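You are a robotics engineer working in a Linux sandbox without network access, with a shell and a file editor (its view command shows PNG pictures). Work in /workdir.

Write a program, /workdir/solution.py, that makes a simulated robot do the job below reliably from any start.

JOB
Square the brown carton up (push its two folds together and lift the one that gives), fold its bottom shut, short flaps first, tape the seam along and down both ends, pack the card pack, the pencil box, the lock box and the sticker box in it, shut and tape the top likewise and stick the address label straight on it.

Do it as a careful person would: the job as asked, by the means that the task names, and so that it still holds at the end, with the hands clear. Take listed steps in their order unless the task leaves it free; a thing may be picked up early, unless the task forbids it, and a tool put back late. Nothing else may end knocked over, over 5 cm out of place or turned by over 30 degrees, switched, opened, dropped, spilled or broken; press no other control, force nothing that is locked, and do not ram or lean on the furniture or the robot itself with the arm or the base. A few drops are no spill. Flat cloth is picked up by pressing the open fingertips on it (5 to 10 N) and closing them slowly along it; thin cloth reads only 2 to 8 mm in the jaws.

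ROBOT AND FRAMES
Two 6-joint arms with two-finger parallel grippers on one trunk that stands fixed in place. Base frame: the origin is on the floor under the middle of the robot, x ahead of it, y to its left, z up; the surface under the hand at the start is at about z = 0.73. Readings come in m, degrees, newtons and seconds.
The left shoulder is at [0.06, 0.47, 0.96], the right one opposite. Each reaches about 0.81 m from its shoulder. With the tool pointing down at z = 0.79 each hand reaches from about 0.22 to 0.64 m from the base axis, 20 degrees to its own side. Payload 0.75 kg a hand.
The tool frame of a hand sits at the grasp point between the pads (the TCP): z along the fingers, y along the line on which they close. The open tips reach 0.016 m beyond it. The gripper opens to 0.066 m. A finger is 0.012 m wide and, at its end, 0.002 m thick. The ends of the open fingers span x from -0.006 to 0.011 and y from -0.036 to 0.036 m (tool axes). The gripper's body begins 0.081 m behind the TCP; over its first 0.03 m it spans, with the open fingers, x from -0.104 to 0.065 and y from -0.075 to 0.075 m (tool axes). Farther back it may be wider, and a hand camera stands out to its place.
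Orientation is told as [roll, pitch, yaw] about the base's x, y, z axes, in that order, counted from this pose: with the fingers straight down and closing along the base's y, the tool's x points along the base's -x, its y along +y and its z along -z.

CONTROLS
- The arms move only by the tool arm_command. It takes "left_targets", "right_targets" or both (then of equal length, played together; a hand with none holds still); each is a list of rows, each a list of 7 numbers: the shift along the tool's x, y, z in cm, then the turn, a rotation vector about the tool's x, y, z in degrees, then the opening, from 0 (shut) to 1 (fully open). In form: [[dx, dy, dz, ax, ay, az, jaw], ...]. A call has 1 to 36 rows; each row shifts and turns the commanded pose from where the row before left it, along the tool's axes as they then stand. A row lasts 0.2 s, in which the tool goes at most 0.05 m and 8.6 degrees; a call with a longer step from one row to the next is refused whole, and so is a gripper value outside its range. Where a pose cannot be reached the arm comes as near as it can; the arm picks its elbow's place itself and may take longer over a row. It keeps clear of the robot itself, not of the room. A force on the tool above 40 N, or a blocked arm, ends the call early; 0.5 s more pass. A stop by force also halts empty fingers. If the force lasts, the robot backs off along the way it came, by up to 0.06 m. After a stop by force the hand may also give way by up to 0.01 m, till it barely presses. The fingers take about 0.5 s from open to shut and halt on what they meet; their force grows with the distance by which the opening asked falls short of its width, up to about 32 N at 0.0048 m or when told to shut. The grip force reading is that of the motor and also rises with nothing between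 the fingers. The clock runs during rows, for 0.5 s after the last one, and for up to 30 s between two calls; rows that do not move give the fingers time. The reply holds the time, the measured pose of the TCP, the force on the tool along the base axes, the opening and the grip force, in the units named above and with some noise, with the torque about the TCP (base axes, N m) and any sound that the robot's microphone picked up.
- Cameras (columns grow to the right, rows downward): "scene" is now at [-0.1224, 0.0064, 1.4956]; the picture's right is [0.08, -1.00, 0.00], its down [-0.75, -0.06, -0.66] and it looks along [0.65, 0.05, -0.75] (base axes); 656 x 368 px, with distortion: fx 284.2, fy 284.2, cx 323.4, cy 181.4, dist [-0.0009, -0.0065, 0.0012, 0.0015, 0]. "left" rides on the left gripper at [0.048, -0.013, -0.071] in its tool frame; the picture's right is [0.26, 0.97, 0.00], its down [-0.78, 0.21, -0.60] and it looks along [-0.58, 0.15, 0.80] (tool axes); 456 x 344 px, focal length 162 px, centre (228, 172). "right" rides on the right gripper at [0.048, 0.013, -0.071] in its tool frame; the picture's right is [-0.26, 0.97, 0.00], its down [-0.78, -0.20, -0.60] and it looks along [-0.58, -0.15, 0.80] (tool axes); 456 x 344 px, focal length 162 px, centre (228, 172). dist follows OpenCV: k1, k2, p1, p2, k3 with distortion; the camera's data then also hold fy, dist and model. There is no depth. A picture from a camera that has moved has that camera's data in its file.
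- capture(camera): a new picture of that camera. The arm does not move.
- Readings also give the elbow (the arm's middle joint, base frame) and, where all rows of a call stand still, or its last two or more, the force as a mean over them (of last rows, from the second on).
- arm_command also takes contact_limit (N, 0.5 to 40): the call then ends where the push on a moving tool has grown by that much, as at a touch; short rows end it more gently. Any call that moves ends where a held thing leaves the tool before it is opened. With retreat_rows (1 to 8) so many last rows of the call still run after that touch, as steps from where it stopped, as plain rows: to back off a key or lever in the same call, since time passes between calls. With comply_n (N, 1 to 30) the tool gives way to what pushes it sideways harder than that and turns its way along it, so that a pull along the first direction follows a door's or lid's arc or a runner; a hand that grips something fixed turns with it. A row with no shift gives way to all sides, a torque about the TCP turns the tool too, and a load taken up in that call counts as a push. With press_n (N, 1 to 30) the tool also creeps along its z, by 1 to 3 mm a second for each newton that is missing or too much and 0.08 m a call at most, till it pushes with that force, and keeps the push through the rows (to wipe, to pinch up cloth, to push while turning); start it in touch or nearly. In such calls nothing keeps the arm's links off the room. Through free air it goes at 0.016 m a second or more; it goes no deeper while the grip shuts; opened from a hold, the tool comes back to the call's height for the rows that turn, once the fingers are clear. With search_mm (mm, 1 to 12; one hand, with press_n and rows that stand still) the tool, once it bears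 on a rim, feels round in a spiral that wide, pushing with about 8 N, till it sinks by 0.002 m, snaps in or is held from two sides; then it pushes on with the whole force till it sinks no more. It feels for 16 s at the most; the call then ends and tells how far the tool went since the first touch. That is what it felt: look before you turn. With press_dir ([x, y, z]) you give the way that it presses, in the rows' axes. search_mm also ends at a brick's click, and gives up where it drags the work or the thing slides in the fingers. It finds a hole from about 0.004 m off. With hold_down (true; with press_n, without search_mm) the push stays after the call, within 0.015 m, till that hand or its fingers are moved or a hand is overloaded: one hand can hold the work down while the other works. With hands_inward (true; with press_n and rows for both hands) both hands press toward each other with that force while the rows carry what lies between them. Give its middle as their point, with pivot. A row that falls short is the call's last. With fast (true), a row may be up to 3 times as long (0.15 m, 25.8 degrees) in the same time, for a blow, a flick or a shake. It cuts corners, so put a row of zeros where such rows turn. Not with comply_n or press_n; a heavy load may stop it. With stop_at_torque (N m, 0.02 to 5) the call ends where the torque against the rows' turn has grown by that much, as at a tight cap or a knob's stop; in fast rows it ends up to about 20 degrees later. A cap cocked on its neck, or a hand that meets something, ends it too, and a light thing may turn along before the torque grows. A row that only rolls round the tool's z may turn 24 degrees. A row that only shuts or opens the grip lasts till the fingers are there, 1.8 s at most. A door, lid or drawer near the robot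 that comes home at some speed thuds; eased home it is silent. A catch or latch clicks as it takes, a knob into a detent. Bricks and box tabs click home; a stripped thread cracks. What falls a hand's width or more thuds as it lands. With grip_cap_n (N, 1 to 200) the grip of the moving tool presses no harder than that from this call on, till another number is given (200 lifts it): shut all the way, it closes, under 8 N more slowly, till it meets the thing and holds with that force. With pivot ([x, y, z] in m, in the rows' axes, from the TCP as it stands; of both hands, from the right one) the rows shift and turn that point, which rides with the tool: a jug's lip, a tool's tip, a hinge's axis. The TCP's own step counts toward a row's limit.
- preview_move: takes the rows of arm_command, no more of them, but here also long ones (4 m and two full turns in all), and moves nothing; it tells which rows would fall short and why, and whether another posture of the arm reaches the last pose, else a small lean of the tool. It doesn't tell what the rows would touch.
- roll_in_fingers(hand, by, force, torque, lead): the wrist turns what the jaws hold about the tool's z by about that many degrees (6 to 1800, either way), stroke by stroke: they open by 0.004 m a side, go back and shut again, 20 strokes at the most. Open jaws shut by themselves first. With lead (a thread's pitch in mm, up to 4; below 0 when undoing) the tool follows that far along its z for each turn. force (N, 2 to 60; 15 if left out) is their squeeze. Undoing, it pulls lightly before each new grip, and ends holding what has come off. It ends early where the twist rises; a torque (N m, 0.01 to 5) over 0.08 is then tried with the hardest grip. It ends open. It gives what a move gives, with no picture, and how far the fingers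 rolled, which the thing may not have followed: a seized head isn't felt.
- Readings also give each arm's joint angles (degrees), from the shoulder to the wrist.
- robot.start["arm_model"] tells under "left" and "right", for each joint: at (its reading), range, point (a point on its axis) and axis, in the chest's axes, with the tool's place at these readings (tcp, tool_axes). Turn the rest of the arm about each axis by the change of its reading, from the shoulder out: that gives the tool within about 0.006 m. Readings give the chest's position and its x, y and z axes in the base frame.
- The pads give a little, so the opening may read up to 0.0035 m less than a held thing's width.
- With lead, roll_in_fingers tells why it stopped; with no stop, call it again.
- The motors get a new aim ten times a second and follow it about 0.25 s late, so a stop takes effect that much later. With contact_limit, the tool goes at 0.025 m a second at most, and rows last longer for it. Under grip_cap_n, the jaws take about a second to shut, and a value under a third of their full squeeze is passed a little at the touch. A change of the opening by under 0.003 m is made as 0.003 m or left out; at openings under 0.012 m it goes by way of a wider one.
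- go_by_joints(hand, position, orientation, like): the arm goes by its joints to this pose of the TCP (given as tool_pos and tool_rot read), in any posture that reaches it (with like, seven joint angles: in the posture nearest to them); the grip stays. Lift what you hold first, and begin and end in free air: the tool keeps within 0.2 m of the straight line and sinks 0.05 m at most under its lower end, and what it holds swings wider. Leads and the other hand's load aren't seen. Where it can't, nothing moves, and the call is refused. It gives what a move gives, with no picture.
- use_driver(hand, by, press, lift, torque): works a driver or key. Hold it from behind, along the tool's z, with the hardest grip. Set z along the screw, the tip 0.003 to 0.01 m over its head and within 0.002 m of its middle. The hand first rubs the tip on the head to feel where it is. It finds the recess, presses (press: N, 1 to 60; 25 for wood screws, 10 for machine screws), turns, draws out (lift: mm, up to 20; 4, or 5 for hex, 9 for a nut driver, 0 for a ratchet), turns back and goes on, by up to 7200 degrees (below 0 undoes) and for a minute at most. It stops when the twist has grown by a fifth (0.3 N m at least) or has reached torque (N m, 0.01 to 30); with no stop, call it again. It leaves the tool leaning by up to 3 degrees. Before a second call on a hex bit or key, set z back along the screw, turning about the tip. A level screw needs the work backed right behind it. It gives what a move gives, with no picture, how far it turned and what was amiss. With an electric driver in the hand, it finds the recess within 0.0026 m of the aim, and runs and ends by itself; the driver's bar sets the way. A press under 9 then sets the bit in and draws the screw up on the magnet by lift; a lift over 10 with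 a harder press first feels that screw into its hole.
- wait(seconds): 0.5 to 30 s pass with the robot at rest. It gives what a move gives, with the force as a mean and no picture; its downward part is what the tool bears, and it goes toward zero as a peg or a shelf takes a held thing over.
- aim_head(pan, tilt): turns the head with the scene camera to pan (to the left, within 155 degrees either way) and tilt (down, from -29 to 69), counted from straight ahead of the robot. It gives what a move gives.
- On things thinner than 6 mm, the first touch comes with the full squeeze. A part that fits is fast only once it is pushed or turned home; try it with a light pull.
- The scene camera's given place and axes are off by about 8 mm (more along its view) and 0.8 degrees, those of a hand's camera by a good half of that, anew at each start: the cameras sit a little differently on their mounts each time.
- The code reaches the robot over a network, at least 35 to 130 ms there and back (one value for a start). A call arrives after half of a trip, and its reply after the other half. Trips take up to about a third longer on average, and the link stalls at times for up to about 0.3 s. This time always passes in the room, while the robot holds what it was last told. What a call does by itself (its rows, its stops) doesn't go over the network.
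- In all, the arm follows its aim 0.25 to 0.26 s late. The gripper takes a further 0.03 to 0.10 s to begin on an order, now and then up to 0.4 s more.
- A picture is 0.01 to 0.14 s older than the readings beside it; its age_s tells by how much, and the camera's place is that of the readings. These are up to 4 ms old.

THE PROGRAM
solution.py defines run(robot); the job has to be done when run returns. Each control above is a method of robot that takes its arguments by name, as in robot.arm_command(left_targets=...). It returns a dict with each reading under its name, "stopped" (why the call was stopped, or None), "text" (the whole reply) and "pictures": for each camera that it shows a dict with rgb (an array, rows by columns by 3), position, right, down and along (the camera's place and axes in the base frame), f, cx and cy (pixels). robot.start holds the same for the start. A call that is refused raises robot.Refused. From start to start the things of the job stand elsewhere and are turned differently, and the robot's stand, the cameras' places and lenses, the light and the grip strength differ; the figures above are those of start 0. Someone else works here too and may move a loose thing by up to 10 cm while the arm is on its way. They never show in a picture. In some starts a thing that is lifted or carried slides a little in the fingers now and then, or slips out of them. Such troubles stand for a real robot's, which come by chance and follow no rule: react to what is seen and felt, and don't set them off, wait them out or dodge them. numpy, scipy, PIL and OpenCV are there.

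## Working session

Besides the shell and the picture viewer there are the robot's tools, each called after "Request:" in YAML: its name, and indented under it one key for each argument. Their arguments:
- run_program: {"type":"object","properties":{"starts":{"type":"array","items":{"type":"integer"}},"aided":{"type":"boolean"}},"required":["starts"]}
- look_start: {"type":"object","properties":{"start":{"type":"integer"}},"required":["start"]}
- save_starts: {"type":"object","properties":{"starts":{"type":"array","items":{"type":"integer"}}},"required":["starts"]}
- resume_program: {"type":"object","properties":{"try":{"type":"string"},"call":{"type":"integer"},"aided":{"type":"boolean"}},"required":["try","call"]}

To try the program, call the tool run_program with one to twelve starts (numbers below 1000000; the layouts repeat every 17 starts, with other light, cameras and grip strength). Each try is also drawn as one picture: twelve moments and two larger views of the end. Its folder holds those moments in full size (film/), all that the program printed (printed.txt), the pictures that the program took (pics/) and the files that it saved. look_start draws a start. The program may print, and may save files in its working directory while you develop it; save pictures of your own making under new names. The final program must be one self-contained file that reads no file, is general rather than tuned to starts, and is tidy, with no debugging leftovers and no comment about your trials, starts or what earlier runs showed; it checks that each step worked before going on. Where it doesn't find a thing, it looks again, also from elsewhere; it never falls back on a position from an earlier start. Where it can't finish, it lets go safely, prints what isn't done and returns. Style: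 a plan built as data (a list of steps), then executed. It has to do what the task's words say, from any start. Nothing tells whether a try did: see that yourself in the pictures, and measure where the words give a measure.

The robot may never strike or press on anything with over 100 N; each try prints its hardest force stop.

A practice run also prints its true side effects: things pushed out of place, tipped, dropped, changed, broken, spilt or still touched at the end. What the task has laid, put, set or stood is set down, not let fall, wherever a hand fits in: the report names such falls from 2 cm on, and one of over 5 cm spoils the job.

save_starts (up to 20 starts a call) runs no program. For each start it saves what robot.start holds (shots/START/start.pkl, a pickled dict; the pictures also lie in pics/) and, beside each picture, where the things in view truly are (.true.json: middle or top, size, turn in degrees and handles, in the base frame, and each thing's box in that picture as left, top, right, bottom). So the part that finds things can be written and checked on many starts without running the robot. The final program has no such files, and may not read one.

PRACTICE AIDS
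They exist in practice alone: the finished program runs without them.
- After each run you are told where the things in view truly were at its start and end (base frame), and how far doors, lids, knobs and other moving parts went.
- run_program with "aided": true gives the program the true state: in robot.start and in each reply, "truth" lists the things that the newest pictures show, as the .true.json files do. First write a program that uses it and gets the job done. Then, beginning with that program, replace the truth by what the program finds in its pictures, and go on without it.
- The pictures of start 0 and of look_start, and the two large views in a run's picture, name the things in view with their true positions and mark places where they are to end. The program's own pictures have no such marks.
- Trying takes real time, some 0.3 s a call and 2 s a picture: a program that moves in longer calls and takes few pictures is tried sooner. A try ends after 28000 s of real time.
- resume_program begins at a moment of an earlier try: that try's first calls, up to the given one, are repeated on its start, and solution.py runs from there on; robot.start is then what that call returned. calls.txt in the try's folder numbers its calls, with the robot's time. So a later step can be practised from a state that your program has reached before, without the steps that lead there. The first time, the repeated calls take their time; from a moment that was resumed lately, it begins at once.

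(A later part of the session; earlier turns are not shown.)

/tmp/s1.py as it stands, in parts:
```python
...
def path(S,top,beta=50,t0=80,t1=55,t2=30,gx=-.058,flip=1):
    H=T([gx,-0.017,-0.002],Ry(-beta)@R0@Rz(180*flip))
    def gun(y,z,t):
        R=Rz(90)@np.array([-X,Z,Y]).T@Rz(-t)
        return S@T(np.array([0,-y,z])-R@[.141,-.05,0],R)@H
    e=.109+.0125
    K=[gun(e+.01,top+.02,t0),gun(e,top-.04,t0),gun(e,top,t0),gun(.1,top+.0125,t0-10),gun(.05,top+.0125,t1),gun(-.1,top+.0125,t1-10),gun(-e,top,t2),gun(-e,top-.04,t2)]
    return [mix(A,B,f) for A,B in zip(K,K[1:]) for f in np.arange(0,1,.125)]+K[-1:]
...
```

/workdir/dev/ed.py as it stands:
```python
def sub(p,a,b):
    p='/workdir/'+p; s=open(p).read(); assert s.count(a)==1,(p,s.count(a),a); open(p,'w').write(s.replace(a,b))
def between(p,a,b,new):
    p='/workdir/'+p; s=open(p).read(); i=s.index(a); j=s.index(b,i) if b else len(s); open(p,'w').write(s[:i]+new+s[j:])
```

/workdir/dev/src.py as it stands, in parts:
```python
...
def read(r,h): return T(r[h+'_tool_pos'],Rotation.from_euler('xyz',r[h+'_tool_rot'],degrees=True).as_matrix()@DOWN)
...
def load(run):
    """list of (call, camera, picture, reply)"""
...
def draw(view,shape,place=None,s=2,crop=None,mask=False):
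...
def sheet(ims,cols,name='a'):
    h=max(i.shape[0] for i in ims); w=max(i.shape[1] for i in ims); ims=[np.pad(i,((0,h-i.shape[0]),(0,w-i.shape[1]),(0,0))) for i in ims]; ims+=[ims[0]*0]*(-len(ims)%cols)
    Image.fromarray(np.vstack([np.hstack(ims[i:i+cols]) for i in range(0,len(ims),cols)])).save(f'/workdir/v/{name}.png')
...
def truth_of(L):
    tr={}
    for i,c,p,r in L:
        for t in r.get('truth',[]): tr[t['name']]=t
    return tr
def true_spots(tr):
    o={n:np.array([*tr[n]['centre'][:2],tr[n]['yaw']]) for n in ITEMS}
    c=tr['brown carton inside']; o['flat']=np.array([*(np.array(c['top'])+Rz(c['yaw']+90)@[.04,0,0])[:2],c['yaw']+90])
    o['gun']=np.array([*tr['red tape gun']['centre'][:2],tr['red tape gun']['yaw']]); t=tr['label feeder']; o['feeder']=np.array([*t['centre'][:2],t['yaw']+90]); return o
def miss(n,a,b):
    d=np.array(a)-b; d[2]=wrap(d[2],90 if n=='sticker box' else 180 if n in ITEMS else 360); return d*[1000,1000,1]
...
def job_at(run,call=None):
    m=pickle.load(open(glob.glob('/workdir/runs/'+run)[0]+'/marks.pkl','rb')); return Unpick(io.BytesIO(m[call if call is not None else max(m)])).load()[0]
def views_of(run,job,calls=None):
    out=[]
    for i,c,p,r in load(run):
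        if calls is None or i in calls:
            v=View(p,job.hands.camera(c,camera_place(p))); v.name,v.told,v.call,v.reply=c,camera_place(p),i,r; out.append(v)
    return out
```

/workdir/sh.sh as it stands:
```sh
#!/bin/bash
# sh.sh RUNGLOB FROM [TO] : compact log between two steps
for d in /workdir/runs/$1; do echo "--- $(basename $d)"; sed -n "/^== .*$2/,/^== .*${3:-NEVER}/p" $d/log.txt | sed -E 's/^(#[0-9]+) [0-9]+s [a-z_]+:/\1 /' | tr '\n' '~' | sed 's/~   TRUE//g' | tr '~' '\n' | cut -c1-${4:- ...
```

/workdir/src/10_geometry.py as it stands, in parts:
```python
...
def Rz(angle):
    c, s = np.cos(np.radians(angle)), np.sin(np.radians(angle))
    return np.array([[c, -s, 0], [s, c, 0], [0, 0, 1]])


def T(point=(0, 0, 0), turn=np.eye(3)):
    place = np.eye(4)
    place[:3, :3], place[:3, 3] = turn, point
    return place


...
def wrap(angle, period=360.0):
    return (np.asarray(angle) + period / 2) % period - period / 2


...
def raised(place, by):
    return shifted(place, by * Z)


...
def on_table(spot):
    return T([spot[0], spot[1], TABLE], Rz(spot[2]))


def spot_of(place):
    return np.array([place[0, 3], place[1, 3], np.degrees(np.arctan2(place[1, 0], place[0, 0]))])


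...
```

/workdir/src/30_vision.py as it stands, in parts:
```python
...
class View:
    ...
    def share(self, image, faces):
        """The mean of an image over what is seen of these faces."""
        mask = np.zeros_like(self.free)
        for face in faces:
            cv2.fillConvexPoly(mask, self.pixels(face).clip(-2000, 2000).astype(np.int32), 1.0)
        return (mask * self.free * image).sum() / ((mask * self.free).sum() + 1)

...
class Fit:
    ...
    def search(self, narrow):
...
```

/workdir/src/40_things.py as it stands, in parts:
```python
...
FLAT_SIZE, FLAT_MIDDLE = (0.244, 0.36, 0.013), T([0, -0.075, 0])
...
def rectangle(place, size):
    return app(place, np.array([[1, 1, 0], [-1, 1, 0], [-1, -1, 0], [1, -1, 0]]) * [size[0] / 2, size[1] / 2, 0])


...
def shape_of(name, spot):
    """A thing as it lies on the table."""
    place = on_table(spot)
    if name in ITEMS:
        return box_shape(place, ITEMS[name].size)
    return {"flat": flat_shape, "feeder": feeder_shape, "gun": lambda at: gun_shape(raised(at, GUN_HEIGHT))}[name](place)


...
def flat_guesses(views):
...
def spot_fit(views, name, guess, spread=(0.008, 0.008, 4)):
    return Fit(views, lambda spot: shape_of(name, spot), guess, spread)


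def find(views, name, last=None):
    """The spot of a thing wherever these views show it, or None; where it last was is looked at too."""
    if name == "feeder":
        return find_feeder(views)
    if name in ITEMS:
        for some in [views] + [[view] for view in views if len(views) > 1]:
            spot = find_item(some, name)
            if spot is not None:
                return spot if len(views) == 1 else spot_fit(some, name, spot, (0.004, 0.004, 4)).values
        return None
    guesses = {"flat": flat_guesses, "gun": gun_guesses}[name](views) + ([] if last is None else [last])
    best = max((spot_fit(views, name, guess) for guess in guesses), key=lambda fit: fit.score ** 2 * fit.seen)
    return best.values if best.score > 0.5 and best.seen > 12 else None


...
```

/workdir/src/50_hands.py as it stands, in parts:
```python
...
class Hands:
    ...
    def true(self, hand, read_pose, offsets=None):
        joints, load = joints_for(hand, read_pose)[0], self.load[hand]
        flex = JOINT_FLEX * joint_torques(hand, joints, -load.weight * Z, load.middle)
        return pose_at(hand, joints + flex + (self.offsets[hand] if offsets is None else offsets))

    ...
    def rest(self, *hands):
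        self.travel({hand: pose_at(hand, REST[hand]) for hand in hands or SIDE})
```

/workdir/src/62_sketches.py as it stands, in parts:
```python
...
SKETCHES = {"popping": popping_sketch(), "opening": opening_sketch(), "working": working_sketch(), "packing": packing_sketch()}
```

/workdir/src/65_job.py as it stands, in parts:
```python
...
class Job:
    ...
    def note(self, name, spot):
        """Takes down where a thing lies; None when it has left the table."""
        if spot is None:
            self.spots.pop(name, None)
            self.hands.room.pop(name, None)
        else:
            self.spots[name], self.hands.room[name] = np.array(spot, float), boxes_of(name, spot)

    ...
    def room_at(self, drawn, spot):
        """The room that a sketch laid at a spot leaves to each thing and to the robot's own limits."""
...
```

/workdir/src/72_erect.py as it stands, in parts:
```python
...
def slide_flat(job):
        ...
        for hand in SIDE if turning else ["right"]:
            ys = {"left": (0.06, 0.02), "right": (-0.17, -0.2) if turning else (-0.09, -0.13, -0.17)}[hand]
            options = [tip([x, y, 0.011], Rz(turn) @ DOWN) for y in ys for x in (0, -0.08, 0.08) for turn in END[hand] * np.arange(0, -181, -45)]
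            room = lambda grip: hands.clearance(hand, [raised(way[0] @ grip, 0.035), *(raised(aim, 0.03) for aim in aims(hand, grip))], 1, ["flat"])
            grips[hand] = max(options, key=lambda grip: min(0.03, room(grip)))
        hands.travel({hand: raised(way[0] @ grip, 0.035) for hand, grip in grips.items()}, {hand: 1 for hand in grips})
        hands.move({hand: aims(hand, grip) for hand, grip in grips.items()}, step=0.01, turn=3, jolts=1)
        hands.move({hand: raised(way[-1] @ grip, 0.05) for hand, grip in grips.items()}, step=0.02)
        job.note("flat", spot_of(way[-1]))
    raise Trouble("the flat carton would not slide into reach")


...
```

```bash
cd /workdir && cat dev/src.py; cat src/30_vision.py
```

```text
import glob as _g
for _f in sorted(_g.glob('/workdir/src/*.py')): exec(compile(open(_f).read(),_f,'exec'))
import pickle,json,glob,os,sys,time
np.set_printoptions(precision=3,suppress=True,linewidth=190)
def read(r,h): return T(r[h+'_tool_pos'],Rotation.from_euler('xyz',r[h+'_tool_rot'],degrees=True).as_matrix()@DOWN)
from PIL import Image
def load(run):
    """list of (call, camera, picture, reply)"""
    d=glob.glob('/workdir/runs/'+run)[0]; out=[]; last={}; J={}
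    for f in sorted(glob.glob(d+'/pics/*.json')): J[f]=json.load(open(f))
    used=set()
    for i,(n,k,r) in enumerate(x for x in pickle.load(open(d+"/log.pkl","rb")) if x[0]!='joints'):
        last=r={**last,**r}
        for c,p in r['pictures'].items():
            f=[x for x,j in J.items() if x not in used and x.endswith(c+'.json') and np.allclose(j['position'],p['position'],atol=1e-4) and abs(j.get('age_s',0)-p.get('age_s',0))<1e-4]
            if f: used.add(f[0]); out.append((i,c,dict(p,rgb=np.array(Image.open(f[0].replace('.json','.png')).convert('RGB'))),r))
    return out
def draw(view,shape,place=None,s=2,crop=None,mask=False):
    im=view.rgb.copy()
    if mask: im[view.free<.5]=(im[view.free<.5]*.5+[0,0,90]).astype(np.uint8)
    im=cv2.resize(im,None,fx=s,fy=s,interpolation=cv2.INTER_CUBIC); P=Pieces(view,shape,place)
    if len(P.edge):
        P.nearest_edges()
        for e,f,t,h in zip(P.ends,P.found,P.trust,P.hidden[:,4]):
            a,b=((e+.5)*s-.5)*16; a,b=a*.75+b*.25,a*.25+b*.75
            cv2.line(im,tuple(a.astype(int)),tuple(b.astype(int)),(0,120,255) if h else (0,255,0) if t>.4 and abs(f)<1.5 else (255,0,0),1,cv2.LINE_AA,4)
    if crop: im=im[int(crop[1]*s):int(crop[3]*s),int(crop[0]*s):int(crop[2]*s)]
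    return im
def sheet(ims,cols,name='a'):
    h=max(i.shape[0] for i in ims); w=max(i.shape[1] for i in ims); ims=[np.pad(i,((0,h-i.shape[0]),(0,w-i.shape[1]),(0,0))) for i in ims]; ims+=[ims[0]*0]*(-len(ims)%cols)
    Image.fromarray(np.vstack([np.hstack(ims[i:i+cols]) for i in range(0,len(ims),cols)])).save(f'/workdir/v/{name}.png')
SURVEYS={int(d.split('start')[1])%17:os.path.basename(d) for d in sorted(glob.glob('/workdir/runs/071_*'))+sorted(glob.glob('/workdir/runs/07[23]_*'))}
def truth_of(L):
    tr={}
    for i,c,p,r in L:
        for t in r.get('truth',[]): tr[t['name']]=t
    return tr
def true_spots(tr):
    o={n:np.array([*tr[n]['centre'][:2],tr[n]['yaw']]) for n in ITEMS}
    c=tr['brown carton inside']; o['flat']=np.array([*(np.array(c['top'])+Rz(c['yaw']+90)@[.04,0,0])[:2],c['yaw']+90])
    o['gun']=np.array([*tr['red tape gun']['centre'][:2],tr['red tape gun']['yaw']]); t=tr['label feeder']; o['feeder']=np.array([*t['centre'][:2],t['yaw']+90]); return o
def miss(n,a,b):
    d=np.array(a)-b; d[2]=wrap(d[2],90 if n=='sticker box' else 180 if n in ITEMS else 360); return d*[1000,1000,1]
import io
class Unpick(pickle.Unpickler):
    def persistent_load(s,n): return globals()[n]
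def job_at(run,call=None):
    m=pickle.load(open(glob.glob('/workdir/runs/'+run)[0]+'/marks.pkl','rb')); return Unpick(io.BytesIO(m[call if call is not None else max(m)])).load()[0]
def views_of(run,job,calls=None):
    out=[]
    for i,c,p,r in load(run):
        if calls is None or i in calls:
            v=View(p,job.hands.camera(c,camera_place(p))); v.name,v.told,v.call,v.reply=c,camera_place(p),i,r; out.append(v)
    return out
# ---------------------------------------------------------------- pictures and edge fitting

CELL = 0.004
GRID = np.stack(np.meshgrid(np.arange(0.17, 0.87, CELL), np.arange(-0.76, 0.6, CELL), TABLE, indexing="ij"), -1)[:, :, 0]
TABLE_MIDDLE = GRID[30:112:2, 45:260:2]
WOOD = np.array([0.0, 0.25, 0.27])
Colour = namedtuple("Colour", "hue width palest deepest darkest lightest", defaults=(9.0, -1.0, 9.0))


def camera_place(picture):
    axes = np.array([picture["right"], picture["down"], picture["along"]], float).T
    u, _, v = np.linalg.svd(axes)
    return T(picture["position"], u @ v)


class View:
    """A picture and where its camera stood; free marks what is not the robot, body what is neither wood nor card."""

    def __init__(self, picture, place):
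        self.place, self.rgb = place, np.asarray(picture["rgb"])
        self.focal = np.array([picture["f"], picture.get("fy", picture["f"])], float)
        self.centre = np.array([picture["cx"], picture["cy"]], float) - 0.5
        self.lens = np.array(picture.get("dist", np.zeros(5)), float)
        r, g, b = np.moveaxis(np.log(self.rgb.astype(np.float32) + 12), 2, 0)
        self.tones = np.dstack([(r + g + b) / 3, 1.5 * (r - g), 1.0 * (g - b)])
        soft = cv2.GaussianBlur(self.rgb, (0, 0), 1).astype(np.float32)
        top, low = soft.max(2), soft.min(2)
        robot = ((top < 100) & (top - low < 9 + 0.12 * top)).astype(np.uint8)
        robot = cv2.morphologyEx(robot, cv2.MORPH_OPEN, np.ones((5, 5), np.uint8))
        self.free = 1 - cv2.dilate(robot, np.ones((3, 3), np.uint8)).astype(np.float32)
        self.wood = self.wood_tones()
        self.body = np.clip(np.linalg.norm((self.tones - self.wood)[..., 1:], axis=2) / 0.1 - 1.1, 0, 1)

    def pixels(self, points, place=None):
        local = app(inv(self.place if place is None else place), points)
        x, y = np.moveaxis(local[..., :2] / np.maximum(local[..., 2:], 1e-3), -1, 0)
        k1, k2, p1, p2, k3 = self.lens
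        r2 = np.minimum(x * x + y * y, 4)
        gain = 1 + r2 * (k1 + r2 * (k2 + r2 * k3))
        bent = [x * gain + 2 * p1 * x * y + p2 * (r2 + 2 * x * x), y * gain + 2 * p2 * x * y + p1 * (r2 + 2 * y * y)]
        return np.stack(bent, -1) * self.focal + self.centre

    def on_level(self, pixels, height):
        """The points at this height that the pixels show."""
        matrix = np.array([[self.focal[0], 0, self.centre[0]], [0, self.focal[1], self.centre[1]], [0, 0, 1]])
        flat = cv2.undistortPoints(np.array(pixels, np.float64).reshape(-1, 1, 2), matrix, self.lens)[:, 0]
        rays = np.c_[flat, np.ones(len(flat))] @ self.place[:3, :3].T
        return self.place[:3, 3] + rays * ((height - self.place[2, 3]) / np.minimum(rays[:, 2:], -1e-3))

    def sample(self, image, pixels):
        grid = np.asarray(pixels, np.float32)
        flat = grid.reshape(-1, grid.shape[-2], 2)
        got = cv2.remap(image, flat, None, cv2.INTER_LINEAR, borderValue=0)
        return got.reshape(grid.shape[:-1] + image.shape[2:])

    def plan(self, image, height, grid=GRID):
        """The image as seen from above, if all in it lay at this height."""
        return self.sample(image, self.pixels(grid + (height - TABLE) * Z))

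    def wood_tones(self):
        """The wood in the middle of the table is the measure of all colours."""
        shown = self.plan(self.free, TABLE, TABLE_MIDDLE) > 0.9
        tones = self.plan(self.tones, TABLE, TABLE_MIDDLE)[shown] if shown.sum() > 200 else self.tones[self.free > 0]
        return np.median(tones, axis=0) if len(tones) else np.zeros(3, np.float32)

    def painted(self, colour):
        """1 where a pixel has this colour, else 0."""
        light, red, yellow = np.moveaxis(cv2.GaussianBlur(self.tones, (0, 0), 0.6) - self.wood + WOOD, 2, 0)
        depth, hue = np.hypot(red, yellow), np.degrees(np.arctan2(yellow, red))
        right = (np.abs(wrap(hue - colour.hue)) <= colour.width) & (depth >= colour.palest) & (depth < colour.deepest)
        return (right & (light > colour.darkest) & (light < colour.lightest)).astype(np.float32)

    @cached_property
    def smooth(self):
        """1 where the picture shows neither an edge nor the wood's grain."""
        light = gaussian_filter1d(self.tones[..., 0], 2, axis=1)
        grain = np.hypot(*(order ** 1.2 * gaussian_filter1d(light, 1.1, axis=0, order=order) for order in (1, 2)))
        wood = self.plan(grain, TABLE, TABLE_MIDDLE)[self.plan(self.free, TABLE, TABLE_MIDDLE) > 0.9]
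        return (grain < 0.35 * np.median(wood)).astype(np.float32)

    def share(self, image, faces):
        """The mean of an image over what is seen of these faces."""
        mask = np.zeros_like(self.free)
        for face in faces:
            cv2.fillConvexPoly(mask, self.pixels(face).clip(-2000, 2000).astype(np.int32), 1.0)
        return (mask * self.free * image).sum() / ((mask * self.free).sum() + 1)

    def uncover(self, points):
        """Tells that what is dark between these points is not the robot."""
        if (app(inv(self.place), points)[:, 2] > 0.03).all():
            hull = cv2.convexHull(self.pixels(points).clip(-2000, 2000).astype(np.int32))
            cv2.fillConvexPoly(self.free, hull, 1.0)
            cv2.polylines(self.free, [hull], True, 1.0, 9)

    def edge_strength(self, ends, inside, reach):
        """For each short line: how much of an edge or dark streak runs beside it, pixel by pixel, 0 to 1."""
        run = ends[:, 1] - ends[:, 0]
        normal = run[:, ::-1] * [-1, 1] / np.linalg.norm(run, axis=1, keepdims=True)
        along = ends[:, None, 0] + run[:, None] * np.linspace(0.05, 0.95, 10)[:, None]
        grid = along[:, :, None] + normal[:, None, None] * np.arange(-reach - 3, reach + 4)[:, None]
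        tones = self.sample(self.tones, grid).mean(1)
        step = gaussian_filter1d(tones, 1.1, axis=1, order=1) * 1.1
        streak = gaussian_filter1d(tones[..., 0], 1.1, axis=1, order=2).clip(0) * 1.5
        energy = np.sqrt((step ** 2).sum(2) + streak ** 2)
        entering = gaussian_filter1d(self.sample(self.body, grid).mean(1), 1.5, axis=1, order=1) * inside[:, None]
        likely = np.where(inside[:, None] == 0, 1, np.clip(entering * 7, 0, 1))
        energy = np.where(inside[:, None] == 0, energy, np.linalg.norm(step * [0.4, 1, 1], axis=2))
        hidden = maximum_filter1d(1 - self.sample(self.free, grid).mean(1), 5, axis=1) > 0.05
        return normal, (likely * energy / (energy + 0.014))[:, 3:-3], hidden[:, 3:-3]


def covered(eye, points, faces):
    """Which points lie behind one of the faces (parallelograms), seen from the eye."""
    if not len(faces):
        return np.zeros(len(points), bool)
    corner, u, v = faces[:, 0], faces[:, 1] - faces[:, 0], faces[:, 3] - faces[:, 0]
    normal = np.cross(u, v)
    rays = points - eye
    share = ((corner - eye) * normal).sum(1) / (rays @ normal.T + 1e-12)
    hit = eye + rays[:, None] * share[..., None] - corner
    area = (normal ** 2).sum(1)
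    a, b = (hit * np.cross(v, normal)).sum(2) / area, (hit * np.cross(normal, u)).sum(2) / area
    before = (1 - share) * np.linalg.norm(rays, axis=1)[:, None] > 0.005
    return (before & (share > 0) & (a > 0) & (a < 1) & (b > 0) & (b < 1)).any(1)


class Pieces:
    """The edges of a shape that a view should show, cut into short lines.

    An edge is its two ends and two more points. For the edge of a coloured body these lie on its two faces,
    and it counts only as part of the body's outline; for any other edge they repeat its ends.
    """

    def __init__(self, view, shape, place=None, length=14):
        self.view = view
        edges, faces = shape
        place = view.place if place is None else place
        spans = np.linalg.norm(np.diff(view.pixels(edges[:, :2], place), axis=1)[:, 0], axis=1)
        rays = edges - place[:3, 3]
        sides = np.sign(np.round((np.cross(rays[:, 0], rays[:, 1])[:, None] * rays[:, 2:]).sum(2), 9))
        counts = np.clip(np.minimum(spans / length, np.linalg.norm(edges[:, 1] - edges[:, 0], axis=1) / 0.018), 1, 12).astype(int)
        self.edge = np.repeat(np.arange(len(edges)), counts)
        self.share = np.concatenate([0.04 + 0.92 * (np.arange(n)[:, None] + [0, 1]) / n for n in counts])
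        points = self.points(edges)
        ends = view.pixels(points, place)
        height, width = view.free.shape
        keep = ((ends > 2) & (ends < [width - 3, height - 3])).all((1, 2))
        keep &= (sides[:, 0] == sides[:, 1])[self.edge]
        keep &= (app(inv(place), points)[..., 2] > 0.03).all(1) & (np.linalg.norm(ends[:, 1] - ends[:, 0], axis=1) > 4)
        keep &= ~covered(place[:3, 3], points.reshape(-1, 3), faces).reshape(-1, 2).any(1)
        self.edge, self.share, self.ends = self.edge[keep], self.share[keep], ends[keep]
        self.inside = sides[self.edge, 0]

    def points(self, edges):
        start, end = edges[self.edge, :1], edges[self.edge, 1:2]
        return start + (end - start) * self.share[..., None]

    def look(self, reach):
        self.normal, self.strength, self.hidden = self.view.edge_strength(self.ends, self.inside, reach)

    def shift(self, edges, place=None):
        """How far each piece has gone across itself, in pixels, when the edges lie like this."""
        middle = self.view.pixels(self.points(edges).mean(1), place)
        return ((middle - self.ends.mean(1)) * self.normal).sum(1)

    def nearest_edges(self):
        """Where the edge beside each piece lies, and how much to trust it."""
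        self.look(4)
        strength = np.where(self.hidden, 0, self.strength)
        peak = (strength[:, 1:-1] >= strength[:, :-2]) & (strength[:, 1:-1] >= strength[:, 2:])
        at = (strength[:, 1:-1] * peak * np.exp(-np.arange(-3, 4) ** 2 / 40)).argmax(1) + 1
        rows = np.arange(len(at))
        left, top, right = (self.strength[rows, at + k] for k in (-1, 0, 1))
        self.found = at - 4 + np.clip((right - left) / np.maximum(4 * top - 2 * left - 2 * right, 1e-6), -0.5, 0.5)
        self.trust = np.clip((top - 0.25) / 0.35, 0, 1) * peak[rows, at - 1] * ~self.hidden[rows, at]


class Fit:
    """Numbers that lay a shape's edges on the edges seen in the views."""

    def __init__(self, views, shape, guess, spread, places=None, start=None, rounds=3):
        self.views, self.shape = views, shape
        self.places = places or (lambda values: [view.place for view in views])
        self.guess, self.spread = np.array(guess, float), np.array(spread, float)
        self.values, self.score, self.seen, self.doubt = self.guess if start is None else start, 0.0, 0, self.spread
        for narrow in (1.0, 0.35) if start is None else ():
            self.search(narrow)
        for _ in range(rounds):
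            self.refine()

    def cut(self):
        shape = self.shape(self.values)
        return [(k, pieces) for k, place in enumerate(self.places(self.values))
                for pieces in [Pieces(self.views[k], shape, place)] if len(pieces.edge)]

    def slopes(self, parts):
        def shifts(values):
            edges, places = self.shape(values)[0], self.places(values)
            return np.concatenate([pieces.shift(edges, places[k]) for k, pieces in parts])

        here = shifts(self.values)
        return here, np.array([(shifts(self.values + step) - here) * 20 for step in np.diag(self.spread / 20)]).T

    def search(self, narrow):
        parts = self.cut()
        if not parts:
            return
        for _, pieces in parts:
            pieces.look(1)
        here, slopes = self.slopes(parts)
        reach = int(np.clip(2.5 * narrow * np.percentile(np.linalg.norm(slopes, axis=1), 85), 5, 70))
        for _, pieces in parts:
            pieces.look(reach)
        strength = np.concatenate([np.where(pieces.hidden, 0.4, pieces.strength) for _, pieces in parts])
        random = np.random.default_rng(0)
        rows, start = np.arange(len(here)), (self.values - self.guess) / self.spread
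        best, width = np.zeros((1, len(start))), narrow
        for blur in np.geomspace(max(reach / 10, 1), 0.7, 6):
            soft = gaussian_filter1d(maximum_filter1d(strength, 1 + 2 * int(blur / 1.5), axis=1), blur, axis=1)
            soft[:, [0, -1]] = 0.25
            tries = best[random.integers(len(best), size=3000)]
            tries = np.vstack([best, tries + random.normal(size=tries.shape) * width * (random.random(tries.shape) < 0.7)])
            at = np.clip(np.rint(tries @ slopes.T + here + reach), 0, 2 * reach).astype(int)
            merit = soft[rows, at].sum(1) - 0.25 * ((tries + start) ** 2).sum(1)
            best, width = tries[np.argsort(-merit)[:40]], width * 0.55
        self.values = self.values + best[0] * self.spread

    def refine(self):
        parts = self.parts = self.cut()
        if not parts:
            return
        for _, pieces in parts:
            pieces.nearest_edges()
        here, slopes = self.slopes(parts)
        wanted = np.concatenate([pieces.found for _, pieces in parts]) - here
        trust = np.concatenate([pieces.trust for _, pieces in parts])
        start, step = (self.values - self.guess) / self.spread, np.zeros(len(self.guess))
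        for _ in range(6):
            miss = wanted - slopes @ step
            weight = trust / (1 + (miss / 0.9) ** 2)
            normal = slopes.T @ (slopes * weight[:, None]) + np.eye(len(step))
            step = np.linalg.solve(normal, slopes.T @ (weight * wanted) - start)
        self.values = self.values + step * self.spread
        self.doubt = np.sqrt(np.diag(np.linalg.inv(normal))) * self.spread
        shown = ~np.concatenate([pieces.hidden[:, 4] for _, pieces in parts])
        self.seen = int(shown.sum())
        self.score = float((trust * np.exp(-(miss / 1.6) ** 2)).sum() / (self.seen + 2))
```

```bash
cd /workdir && cat > dev/t32.py <<'E'
exec(open('/workdir/dev/src.py').read())
run='128_start55'
job=job_at(run,56)
print('flat',job.spots['flat'],'goal',job.chosen['popping'], 'table',job.table[:3,3])
least = lambda spot: {k:round(v*1000) for k,v in job.room_at(SKETCHES["popping"], spot).items()}
print(least(job.spots['flat']),least(job.chosen['popping']))
L=load(run)
ims=[]
for calls in ((57,58,59),(63,64,65),(69,70,71),(73,74,75)):
    V=views_of(run,job,calls)
    tr=[t for v in V for t in v.reply.get('truth',[]) if t['name']=='brown carton inside']
    if tr:
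        c=tr[0]; print('true',np.array([*(np.array(c['top'])+Rz(c['yaw']+90)@[.04,0,0])[:2],c['yaw']+90]))
    last=np.array([*job.chosen['popping'][:2],job.spots['flat'][2]])
    G=flat_guesses(V)+[last]
    F=[spot_fit(V,'flat',g) for g in G]
    for g,f in zip(G,F): print(calls,np.array(g),f.values,round(f.score,2),f.seen,round(f.score**2*f.seen,1))
    b=max(F,key=lambda f:f.score**2*f.seen)
    ims+=[draw(v,shape_of('flat',b.values),s=1.3) for v in V]
sheet(ims,3)
E
python3 dev/t32.py
```

```text
flat [ 0.394 -0.124 -0.286] goal [ 0.319 -0.109 -0.286] table [0.238 0.398 0.73 ]
{'gun': -23, 'feeder': 54, 'lock box': 134, 'sticker box': 160, 'leaflet': 153, 'pencil box': 206, 'card pack': 80, 'reach': 40, 'robot': 127, 'table': 120} {'gun': 23, 'feeder': 112, 'lock box': 116, 'sticker box': 173, 'leaflet': 228, 'pencil box': 245, 'card pack': 71, 'reach': 52, 'robot': 52, 'table': 45}
true [ 0.387 -0.125  0.   ]
(57, 58, 59) [ 0.398 -0.126  0.   ] [ 0.394 -0.124  0.752] 0.71 83 41.7
(57, 58, 59) [ 0.387 -0.123  5.   ] [ 0.394 -0.124  0.847] 0.71 83 41.3
(57, 58, 59) [ 0.474 -0.126  0.   ] [ 0.479 -0.122  1.921] 0.53 78 22.0
(57, 58, 59) [ 0.314 -0.126  0.   ] [ 0.312 -0.124 -0.648] 0.57 66 21.4
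(57, 58, 59) [ 0.4   -0.122 -5.   ] [ 0.394 -0.124  0.72 ] 0.7 83 40.7
(57, 58, 59) [ 0.471 -0.12   5.   ] [ 0.479 -0.122  1.968] 0.53 78 22.0
(57, 58, 59) [ 0.391 -0.211  5.   ] [ 0.396 -0.219  3.902] 0.3 96 8.4
(57, 58, 59) [ 0.48  -0.129 -5.   ] [ 0.48  -0.122  1.873] 0.54 78 22.4
(57, 58, 59) [ 0.319 -0.109 -0.286] [ 0.312 -0.124 -0.69 ] 0.58 66 22.4
true [ 0.314 -0.108  0.   ]
(63, 64, 65) [ 0.402 -0.106  0.   ] [ 0.403 -0.109 -0.62 ] 0.56 78 24.6
(63, 64, 65) [ 0.326 -0.106  0.   ] [ 0.325 -0.108 -0.429] 0.61 56 20.7
(63, 64, 65) [ 0.409 -0.11  -5.   ] [ 0.403 -0.109 -0.562] 0.57 78 25.2
(63, 64, 65) [0.389 0.045 5.   ] [0.401 0.053 0.106] 0.46 74 15.6
(63, 64, 65) [ 0.334 -0.104 -5.   ] [ 0.325 -0.108 -0.523] 0.61 56 20.7
(63, 64, 65) [ 0.381 -0.1    5.   ] [ 0.402 -0.108  0.207] 0.52 80 21.3
(63, 64, 65) [ 0.402 -0.05   0.   ] [ 0.402 -0.053 -0.125] 0.43 78 14.5
(63, 64, 65) [  0.408  -0.114 -10.   ] [ 0.403 -0.109 -0.573] 0.57 78 25.3
(63, 64, 65) [ 0.319 -0.109 -0.286] [ 0.324 -0.109  0.013] 0.62 56 21.7
true [ 0.234 -0.105  0.   ]
(69, 70, 71) [ 0.406 -0.102  0.   ] [ 0.406 -0.102  0.291] 0.48 81 18.4
(69, 70, 71) [0.392 0.05  5.   ] [0.398 0.053 2.166] 0.42 74 13.0
(69, 70, 71) [ 0.397 -0.094  5.   ] [ 0.405 -0.1    1.654] 0.49 83 20.1
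(69, 70, 71) [ 0.242 -0.102  0.   ] [ 0.241 -0.103  0.647] 0.56 45 14.2
(69, 70, 71) [ 0.321 -0.097  5.   ] [ 0.32  -0.102  4.38 ] 0.42 57 10.1
(69, 70, 71) [0.366 0.05  0.   ] [0.377 0.053 6.657] 0.31 74 6.9
(69, 70, 71) [ 0.376  0.04  10.   ] [0.383 0.042 8.356] 0.29 78 6.3
(69, 70, 71) [ 0.405 -0.11  -5.   ] [ 0.406 -0.102  0.289] 0.48 81 18.5
(69, 70, 71) [ 0.319 -0.109 -0.286] [ 0.32  -0.102  4.143] 0.41 57 9.6
true [ 0.234 -0.105  0.   ]
(73, 74, 75) [ 0.41  -0.106  0.   ] [ 0.406 -0.105  0.149] 0.52 116 31.3
(73, 74, 75) [ 0.402 -0.102  5.   ] [ 0.406 -0.103  0.788] 0.48 118 27.3
(73, 74, 75) [ 0.429 -0.112 -5.   ] [ 0.406 -0.106 -0.029] 0.48 115 26.8
(73, 74, 75) [ 0.41  -0.186  0.   ] [ 0.407 -0.198  1.252] 0.38 121 17.9
(73, 74, 75) [ 0.478 -0.106  0.   ] [ 0.483 -0.111  0.636] 0.42 105 18.4
(73, 74, 75) [0.393 0.046 5.   ] [0.4   0.05  1.764] 0.41 115 19.7
(73, 74, 75) [ 0.399 -0.026  5.   ] [ 0.403 -0.032  1.172] 0.42 117 20.4
(73, 74, 75) [ 0.485 -0.117 -5.   ] [ 0.482 -0.123  0.739] 0.42 103 18.0
(73, 74, 75) [ 0.319 -0.109 -0.286] [ 0.318 -0.107  2.034] 0.41 83 13.7
```

View /workdir/v/a.png

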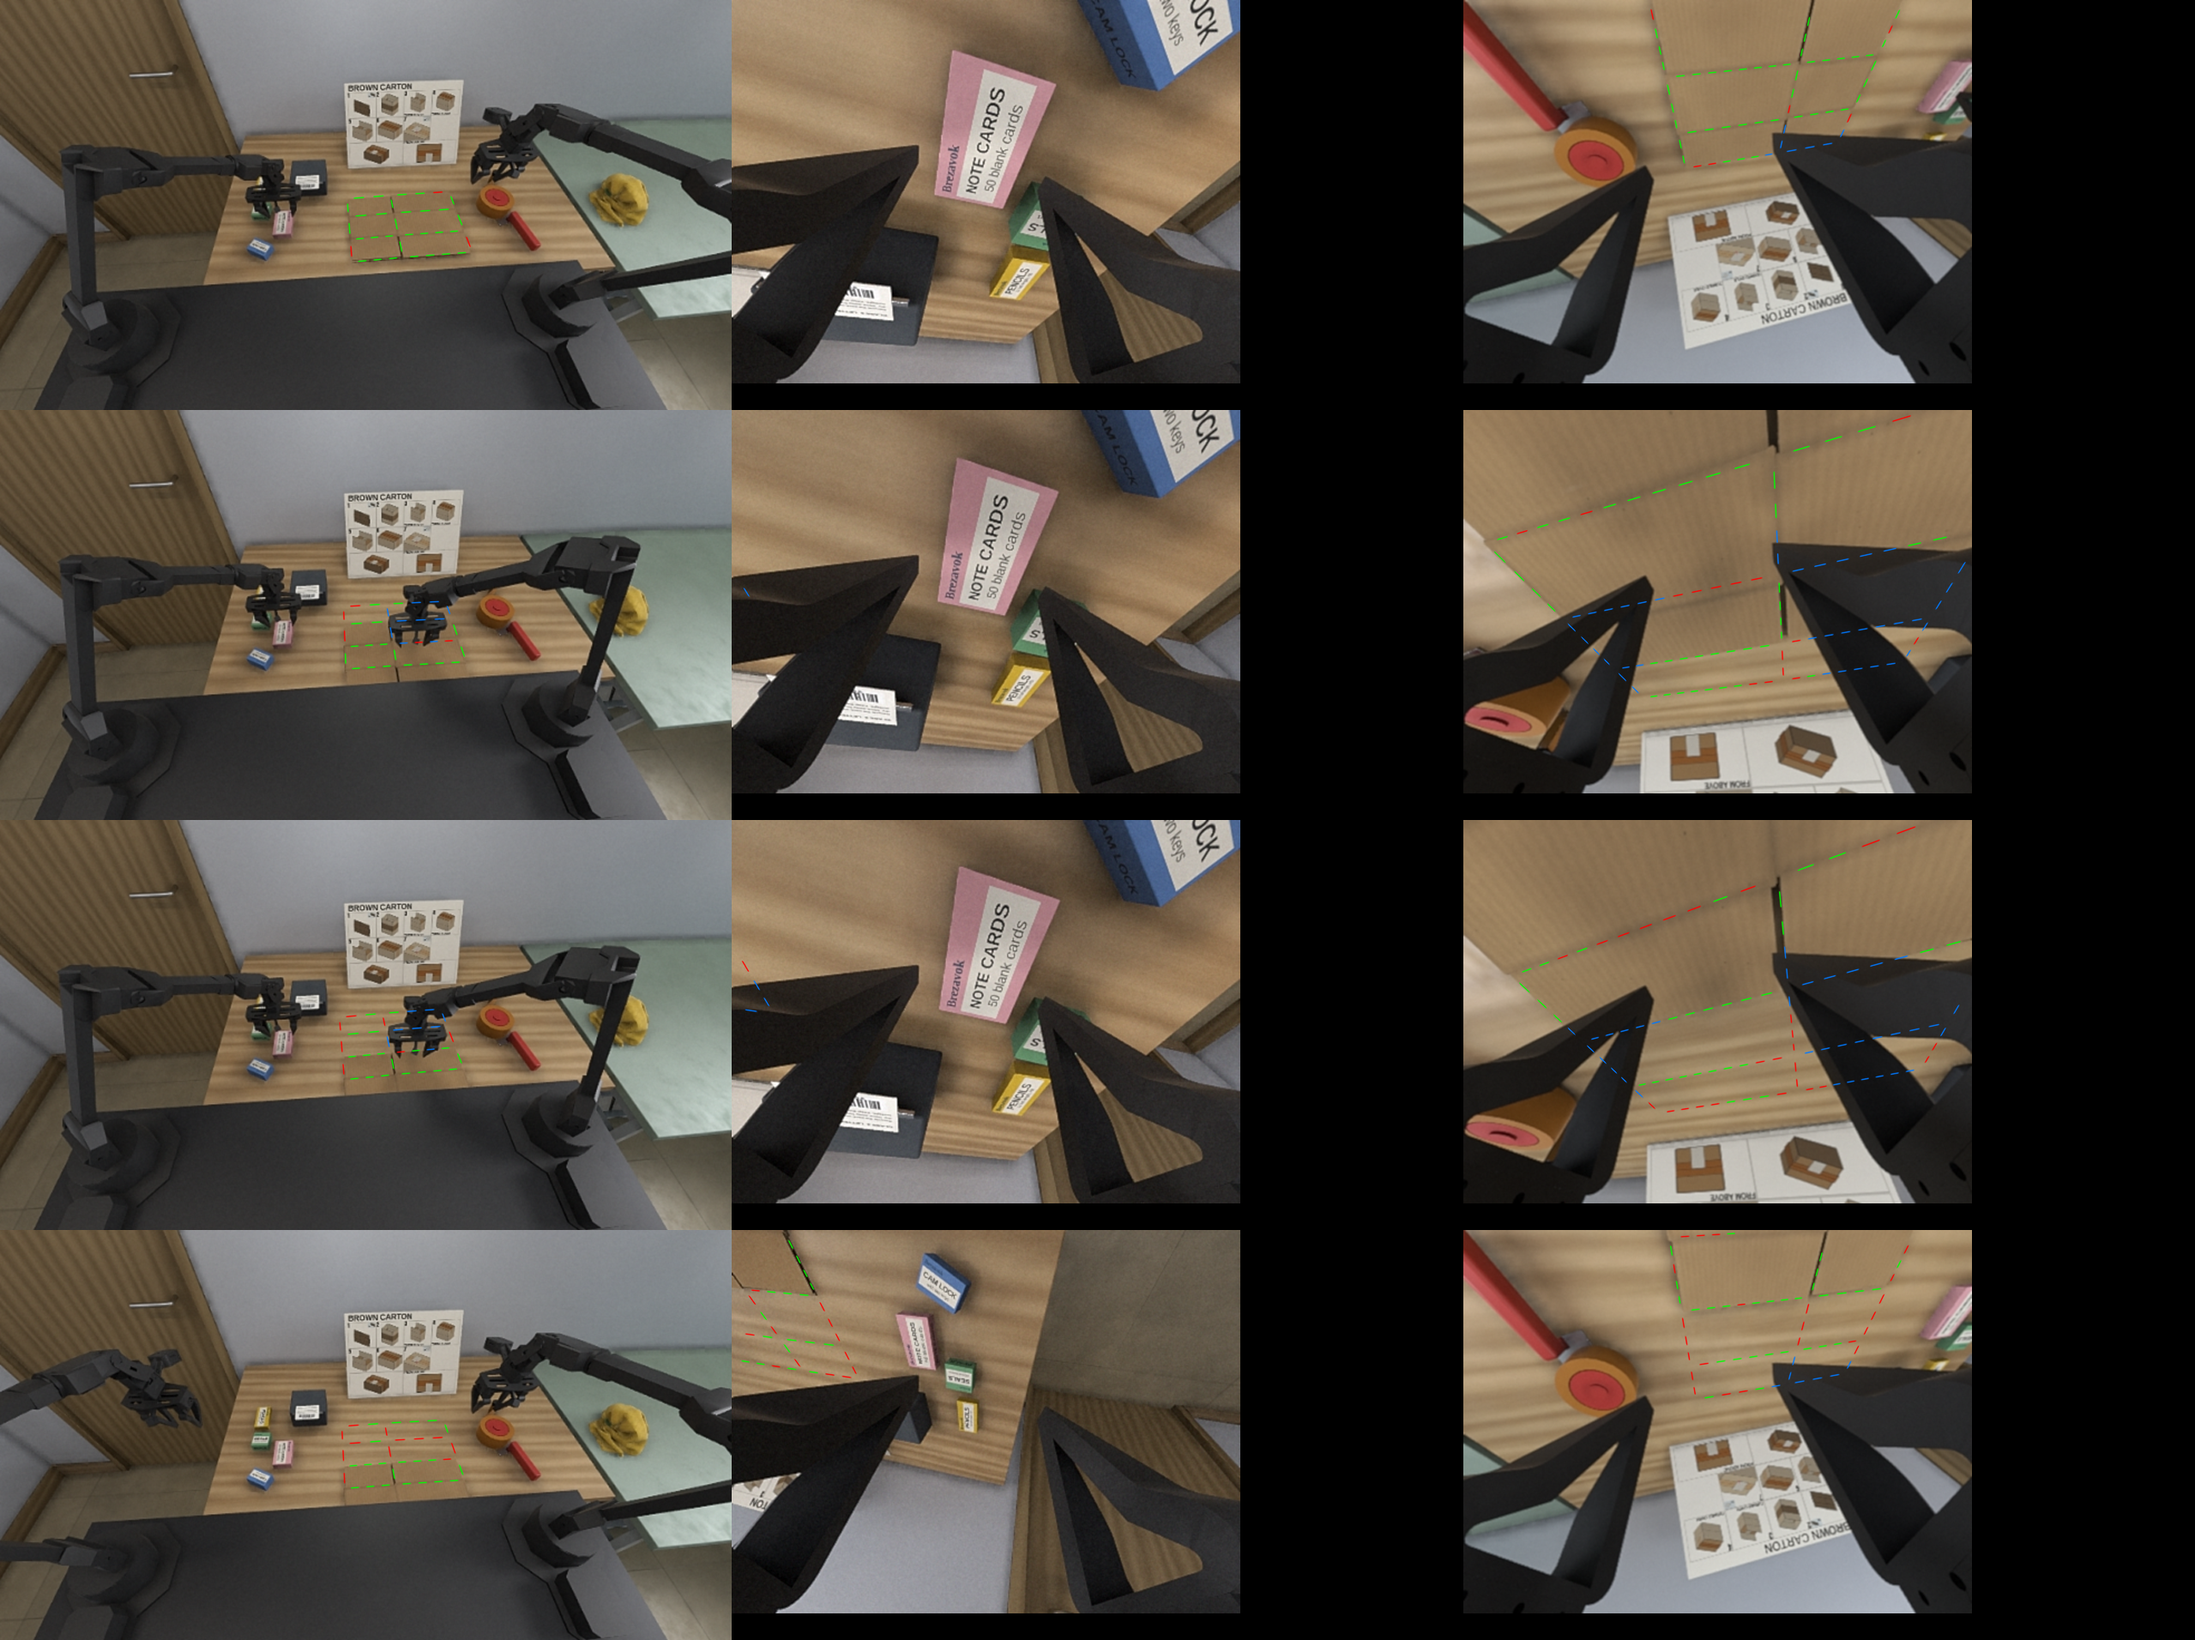

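```bash
cd /workdir && cat > dev/t33.py <<'E'
exec(open('/workdir/dev/src.py').read())
import re
from multiprocessing import Pool
def one(run):
    d=glob.glob('/workdir/runs/'+run)[0]; log=open(d+'/log.txt').read()
    m=re.search(r'== (\d+) \[3\]',log); n=re.search(r'== (\d+) \[4\]',log)
    if not m: return []
    a=int(m.group(1)); b=int(n.group(1)) if n else 76
    job=job_at(run,a); V=views_of(run,job,range(a,b+1)); out=[]
    for k in range(0,len(V)-2,3):
        W=V[k:k+3]
        tr=[t for v in W for t in v.reply.get('truth',[]) if t['name']=='brown carton inside']
        if not tr: continue
        c=tr[0]; true=np.array([*(np.array(c['top'])+Rz(c['yaw']+90)@[.04,0,0])[:2],c['yaw']+90])
        G=flat_guesses(W)+[true+[.005,0,0]]
        rows=[]
        for g in G:
            f=spot_fit(W,'flat',g); face=[rectangle(on_table(f.values)@FLAT_MIDDLE@T(0.01*Z),FLAT_SIZE)]
            cross=[];
            tot=np.zeros((2,2))
            for _,p in f.parts:
                for e,t,h,fo in zip(p.edge,p.trust,p.hidden[:,4],p.found):
                    if not h: tot[int(e>=8)]+=[t*np.exp(-(fo/1.6)**2),1]
            rows.append((np.linalg.norm((f.values-true)[:2])<.025 and abs(wrap(f.values[2]-true[2]))<5,f.score,f.seen,W[0].share(W[0].smooth,face),*tot.ravel(),*(f.values-true)))
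        out.append((run,k,np.array(rows,float)))
    return out
runs=[os.path.basename(d) for d in sorted(glob.glob('/workdir/runs/12[3-8]_*')) if os.path.exists(d+'/marks.pkl')]
print(len(runs))
with Pool(2) as P: R=[x for o in P.map(one,runs) for x in o]
pickle.dump(R,open('/workdir/dev/flatc.pkl','wb')); print(len(R))
E
time python3 dev/t33.py; cat > dev/t34.py <<'E'
import pickle,numpy as np
np.set_printoptions(precision=2,suppress=True,linewidth=190)
R=pickle.load(open('/workdir/dev/flatc.pkl','rb'))
M={'old':lambda r:r[:,1]**2*r[:,2],'score':lambda r:r[:,1],'cross':lambda r:r[:,6]/(r[:,7]+2),'smooth':lambda r:r[:,3],
'sc*sm':lambda r:r[:,1]*(r[:,3]+.2),'old*sm':lambda r:r[:,1]**2*r[:,2]*(r[:,3]+.1),'s2*sq*sm':lambda r:r[:,1]**2*r[:,2]**.5*(r[:,3]+.1),'s*c':lambda r:r[:,1]*r[:,6]/(r[:,7]+2)*(r[:,3]+.2)}
for n,f in M.items():
    q=[]
    for run,k,r in R:
        m=f(r); ok=r[:,0]>0
        q.append(m[ok].max()/m[~ok].max() if ok.any() and (~ok).any() else np.nan)
    print(n,np.sort(q)[:12])
print([ (run,k) for run,k,r in R if not (r[:,0]>0).any()])
print(np.sort([r[r[:,0]>0,3].max() for _,_,r in R if (r[:,0]>0).any()]))
print(np.sort([r[r[:,0]>0,1].max() for _,_,r in R if (r[:,0]>0).any()]))
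E
python3 dev/t34.py
```

```text
17
24
old [0.74 0.82 0.83 1.02 1.19 1.22 1.22 1.26 1.28 1.39 1.41 1.5 ]
score [1.07 1.07 1.07 1.1  1.13 1.14 1.15 1.17 1.18 1.18 1.2  1.21]
cross [0.95 0.96 0.99 1.   1.04 1.04 1.09 1.1  1.1  1.12 1.12 1.12]
smooth [0.95 0.99 1.1  1.1  1.11 1.13 1.19 1.2  1.2  1.22 1.23 1.24]
sc*sm [1.03 1.22 1.28 1.29 1.32 1.33 1.34 1.35 1.43 1.44 1.46 1.46]
old*sm [0.96 1.24 1.26 1.36 1.52 1.56 1.62 1.63 1.76 1.78 1.87 1.89]
s2*sq*sm [1.13 1.32 1.43 1.62 1.67 1.68 1.72 1.75 1.86 1.88 1.93 1.96]
s*c [1.24 1.27 1.34 1.37 1.38 1.39 1.45 1.52 1.6  1.67 1.73 1.77]
[]
[0.41 0.45 0.47 0.49 0.49 0.5  0.52 0.53 0.54 0.54 0.55 0.56 0.57 0.57 0.57 0.59 0.59 0.59 0.59 0.6  0.61 0.62 0.63 0.64]
[0.55 0.55 0.56 0.58 0.58 0.6  0.61 0.64 0.66 0.66 0.67 0.67 0.7  0.71 0.71 0.72 0.74 0.74 0.74 0.74 0.75 0.76 0.77 0.8 ]
real	1m6.931s
user	2m5.123s
sys	0m0.637s
```

```bash
cd /workdir && python3 - <<'E'
exec(open('/workdir/dev/ed.py').read())
sub('src/40_things.py','''    best = max((spot_fit(views, name, guess) for guess in guesses), key=lambda fit: fit.score ** 2 * fit.seen)
''','''    grainless = lambda spot: views[0].share(views[0].smooth, [rectangle(raised(on_table(spot) @ FLAT_MIDDLE, 0.01), FLAT_SIZE)])
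    merit = lambda fit: fit.score ** 2 * np.sqrt(fit.seen) * (0.1 + grainless(fit.values) if name == "flat" else 1)
    best = max((spot_fit(views, name, guess) for guess in guesses), key=merit)
''')
sub('src/72_erect.py','''        job.note("flat", spot_of(way[-1]))
''','''        job.note("flat", spot_of(way[-1]))
        hands.rest()
''')
E
cat > dev/t35.py <<'E'
exec(open('/workdir/dev/src.py').read())
import re
from multiprocessing import Pool
def one(run):
    d=glob.glob('/workdir/runs/'+run)[0]; log=open(d+'/log.txt').read()
    m=re.search(r'== (\d+) \[1\]',log)
    if not m: return None
    job=job_at(run,int(m.group(1))); V=views_of(run,job,range(0,int(m.group(1))))
    v=[v for v in V if v.name=='scene'][-1]; v=[x for x in V if x.name=='scene' and x.call>0][0]
    tr=true_spots(truth_of([(0,0,0,x.reply) for x in V]))
    o=[]
    for n in ('flat','gun'):
        s=find([v],n); o.append(None if s is None else miss(n,s,tr[n]).round())
    return run,o
runs=[os.path.basename(d) for d in sorted(glob.glob('/workdir/runs/1[012]*_*')) if os.path.exists(d+'/marks.pkl')]
seen={}
for r in runs: seen[r.split('start')[1]]=r
with Pool(2) as P:
    for x in P.map(one,list(seen.values())):
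        if x and any(o is None or np.abs(o[:2]).max()>16 for o in x[1]): print(x)
print(len(seen))
E
time python3 dev/t35.py; ./sh.sh '128_start69' 'take the tape gun again' NEVER 200 | head -150
```

```text
46
--- 128_start69
== 404 [21] take the tape gun again
#405 travel r 432,-625,830 e 0,1,-2 F 0,0,1 g 65.7 | 
#407 move r 430,-626,796 e -1,1,-3 F 1,-0,2 g 65.7 | 
#408 settle r 429,-625,795 e -2,1,-4 F -1,0,-3 g 65.7 | 
#409 settle r 431,-625,798 e 0,2,-1 F -1,-0,-3 g 65.7 | 
#410 move r 431,-626,756 e -0,1,1 F -2,2,4 g 65.7 | 
#411 grip r 432,-626,756 e 1,1,1 F -3,3,4 g 22.1 | 
#412 move r 428,-627,831 e -3,-0,-3 F 2,0,-8 g 21.6 |   BTF=87 FBF=90 FTF=90 LBF=90 LTF=90 LW=87 RTF=90 at 385,-102,819 yaw 59 |roller -387,-481,41 t 5 gz -5,57 H -45,-18,-5 1,-40,-1 M 0.14
   OWN at 379,-102,59 skew 0 flaps 90,90,90,90
== 413 [22] tape the top
   STOP stopped in row 13 (right hand): the held thing left the tool; the commanded pose is now the measured one
Trouble in the step 'tape the top': what the right hand carried has slipped out of its fingers at trouble BBF=90 BTF=86 FBF=90 FTF=89 LBF=90 LTF=90 LW=87 RTF=90 at 385,-102,819 yaw 59
#416 move r 493,-540,945 e -1,0,-1 F 2,-0,1 g 26.0 | 
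#417 move r 471,-545,992 e -3,-0,-8 F 0,0,-4 g 26.0 | 
#418 travel r 344,-361,988 e -3,-1,-5 F 4,2,0 g 26.0 |  recovered BBF=90 BTF=84 FBF=90 FTF=87 LBF=90 LTF=90 LW=87 RTF=90 at 385,-102,819 yaw 59
   OWN at 379,-102,59 skew 0 flaps 90,90,90,90 0.049 False
== 420 [22] tape the top
#421 travel r 506,-174,1063 e 0,1,1 F -5,-2,-1 g 26.0 | 
#425 move r 498,-169,988 e 3,0,9 F 1,-1,3 g 26.0 | 
#426 settle r 496,-169,980 e 1,0,0 F -1,-1,0 g 26.0 | 
#427 move l 345,-85,846 e 13,-16,52 F -7,6,5 g 6.9 | 
#428 F14 ask 4.0 f 1.0 g 26.0 est 3,-116,11  
#429 F14 ask 5.0 f 0.1 g 26.0 est 2,-92,10  
Trouble in the step 'tape the top': the carton has given way under the roller at trouble BBF=90 BTF=82 FBF=90 FTF=82 LBF=90 LTF=90 LW=87 RTF=90 at 388,-104,819 yaw 59 recovered BBF=90 BTF=82 FBF=90 FT
   OWN at 378,-103,60 skew 0 flaps 90,90,90,90 0.049 False
== 431 [22] tape the top
#432 travel r 507,-177,1067 e 1,-1,8 F 0,1,-4 g 26.0 | 
Trouble in the step 'tape the top': the tape gun does not sit in the hand as it should at trouble BBF=90 BTF=81 FBF=90 FTF=82 LBF=90 LTF=90 LW=87 RTF=90 at 388,-104,819 yaw 59 recovered BBF=90 BTF=81 
   OWN at 378,-103,60 skew 0 flaps 90,90,90,90 0.049 False
== 436 [22] tape the top
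#437 travel r 507,-177,1069 e 1,-1,9 F -0,1,-3 g 26.0 | 
Trouble in the step 'tape the top': the tape gun does not sit in the hand as it should
#441 travel r 427,-629,857 e 4,-3,3 F 1,0,1 g 26.0 | 
#442 settle r 422,-626,853 e -1,-0,-2 F 3,-1,-2 g 26.0 | 
#443 move r 420,-624,765 e -3,2,-2 F -2,2,4 g 26.0 | 
#444 move r 416,-621,746 e -5,4,-6 F -2,2,4 g 26.0 | 
#445 grip r 416,-622,746 e -5,2,-6 F -3,1,3 g 65.9 | 
#446 move r 415,-625,821 e -7,1,-8 F -1,-0,-3 g 65.9 | 
#450 move l 362,-93,895 e 16,-7,47 F -1,1,-2 g 26.0 | r 410,-622,813 e -5,3,-8 F 0,-0,3 g 65.9 | 
#451 move l 380,-84,1001 e 15,1,45 F -1,1,-4 g 26.0 | r 385,-618,861 e -6,3,-9 F 3,-2,-3 g 65.9 | 
#452 travel l 348,363,1003 e 1,3,9 F 5,-1,1 g 26.0 | 
#454 travel r 348,-362,995 e 1,-1,1 F 1,0,-2 g 65.9 | 
Not done: tape the top; put the gun away; check the top's strip; take the label; stick the label on; rub the label down
real 882
real	1m5.863s
user	2m5.191s
sys	0m1.932s
```

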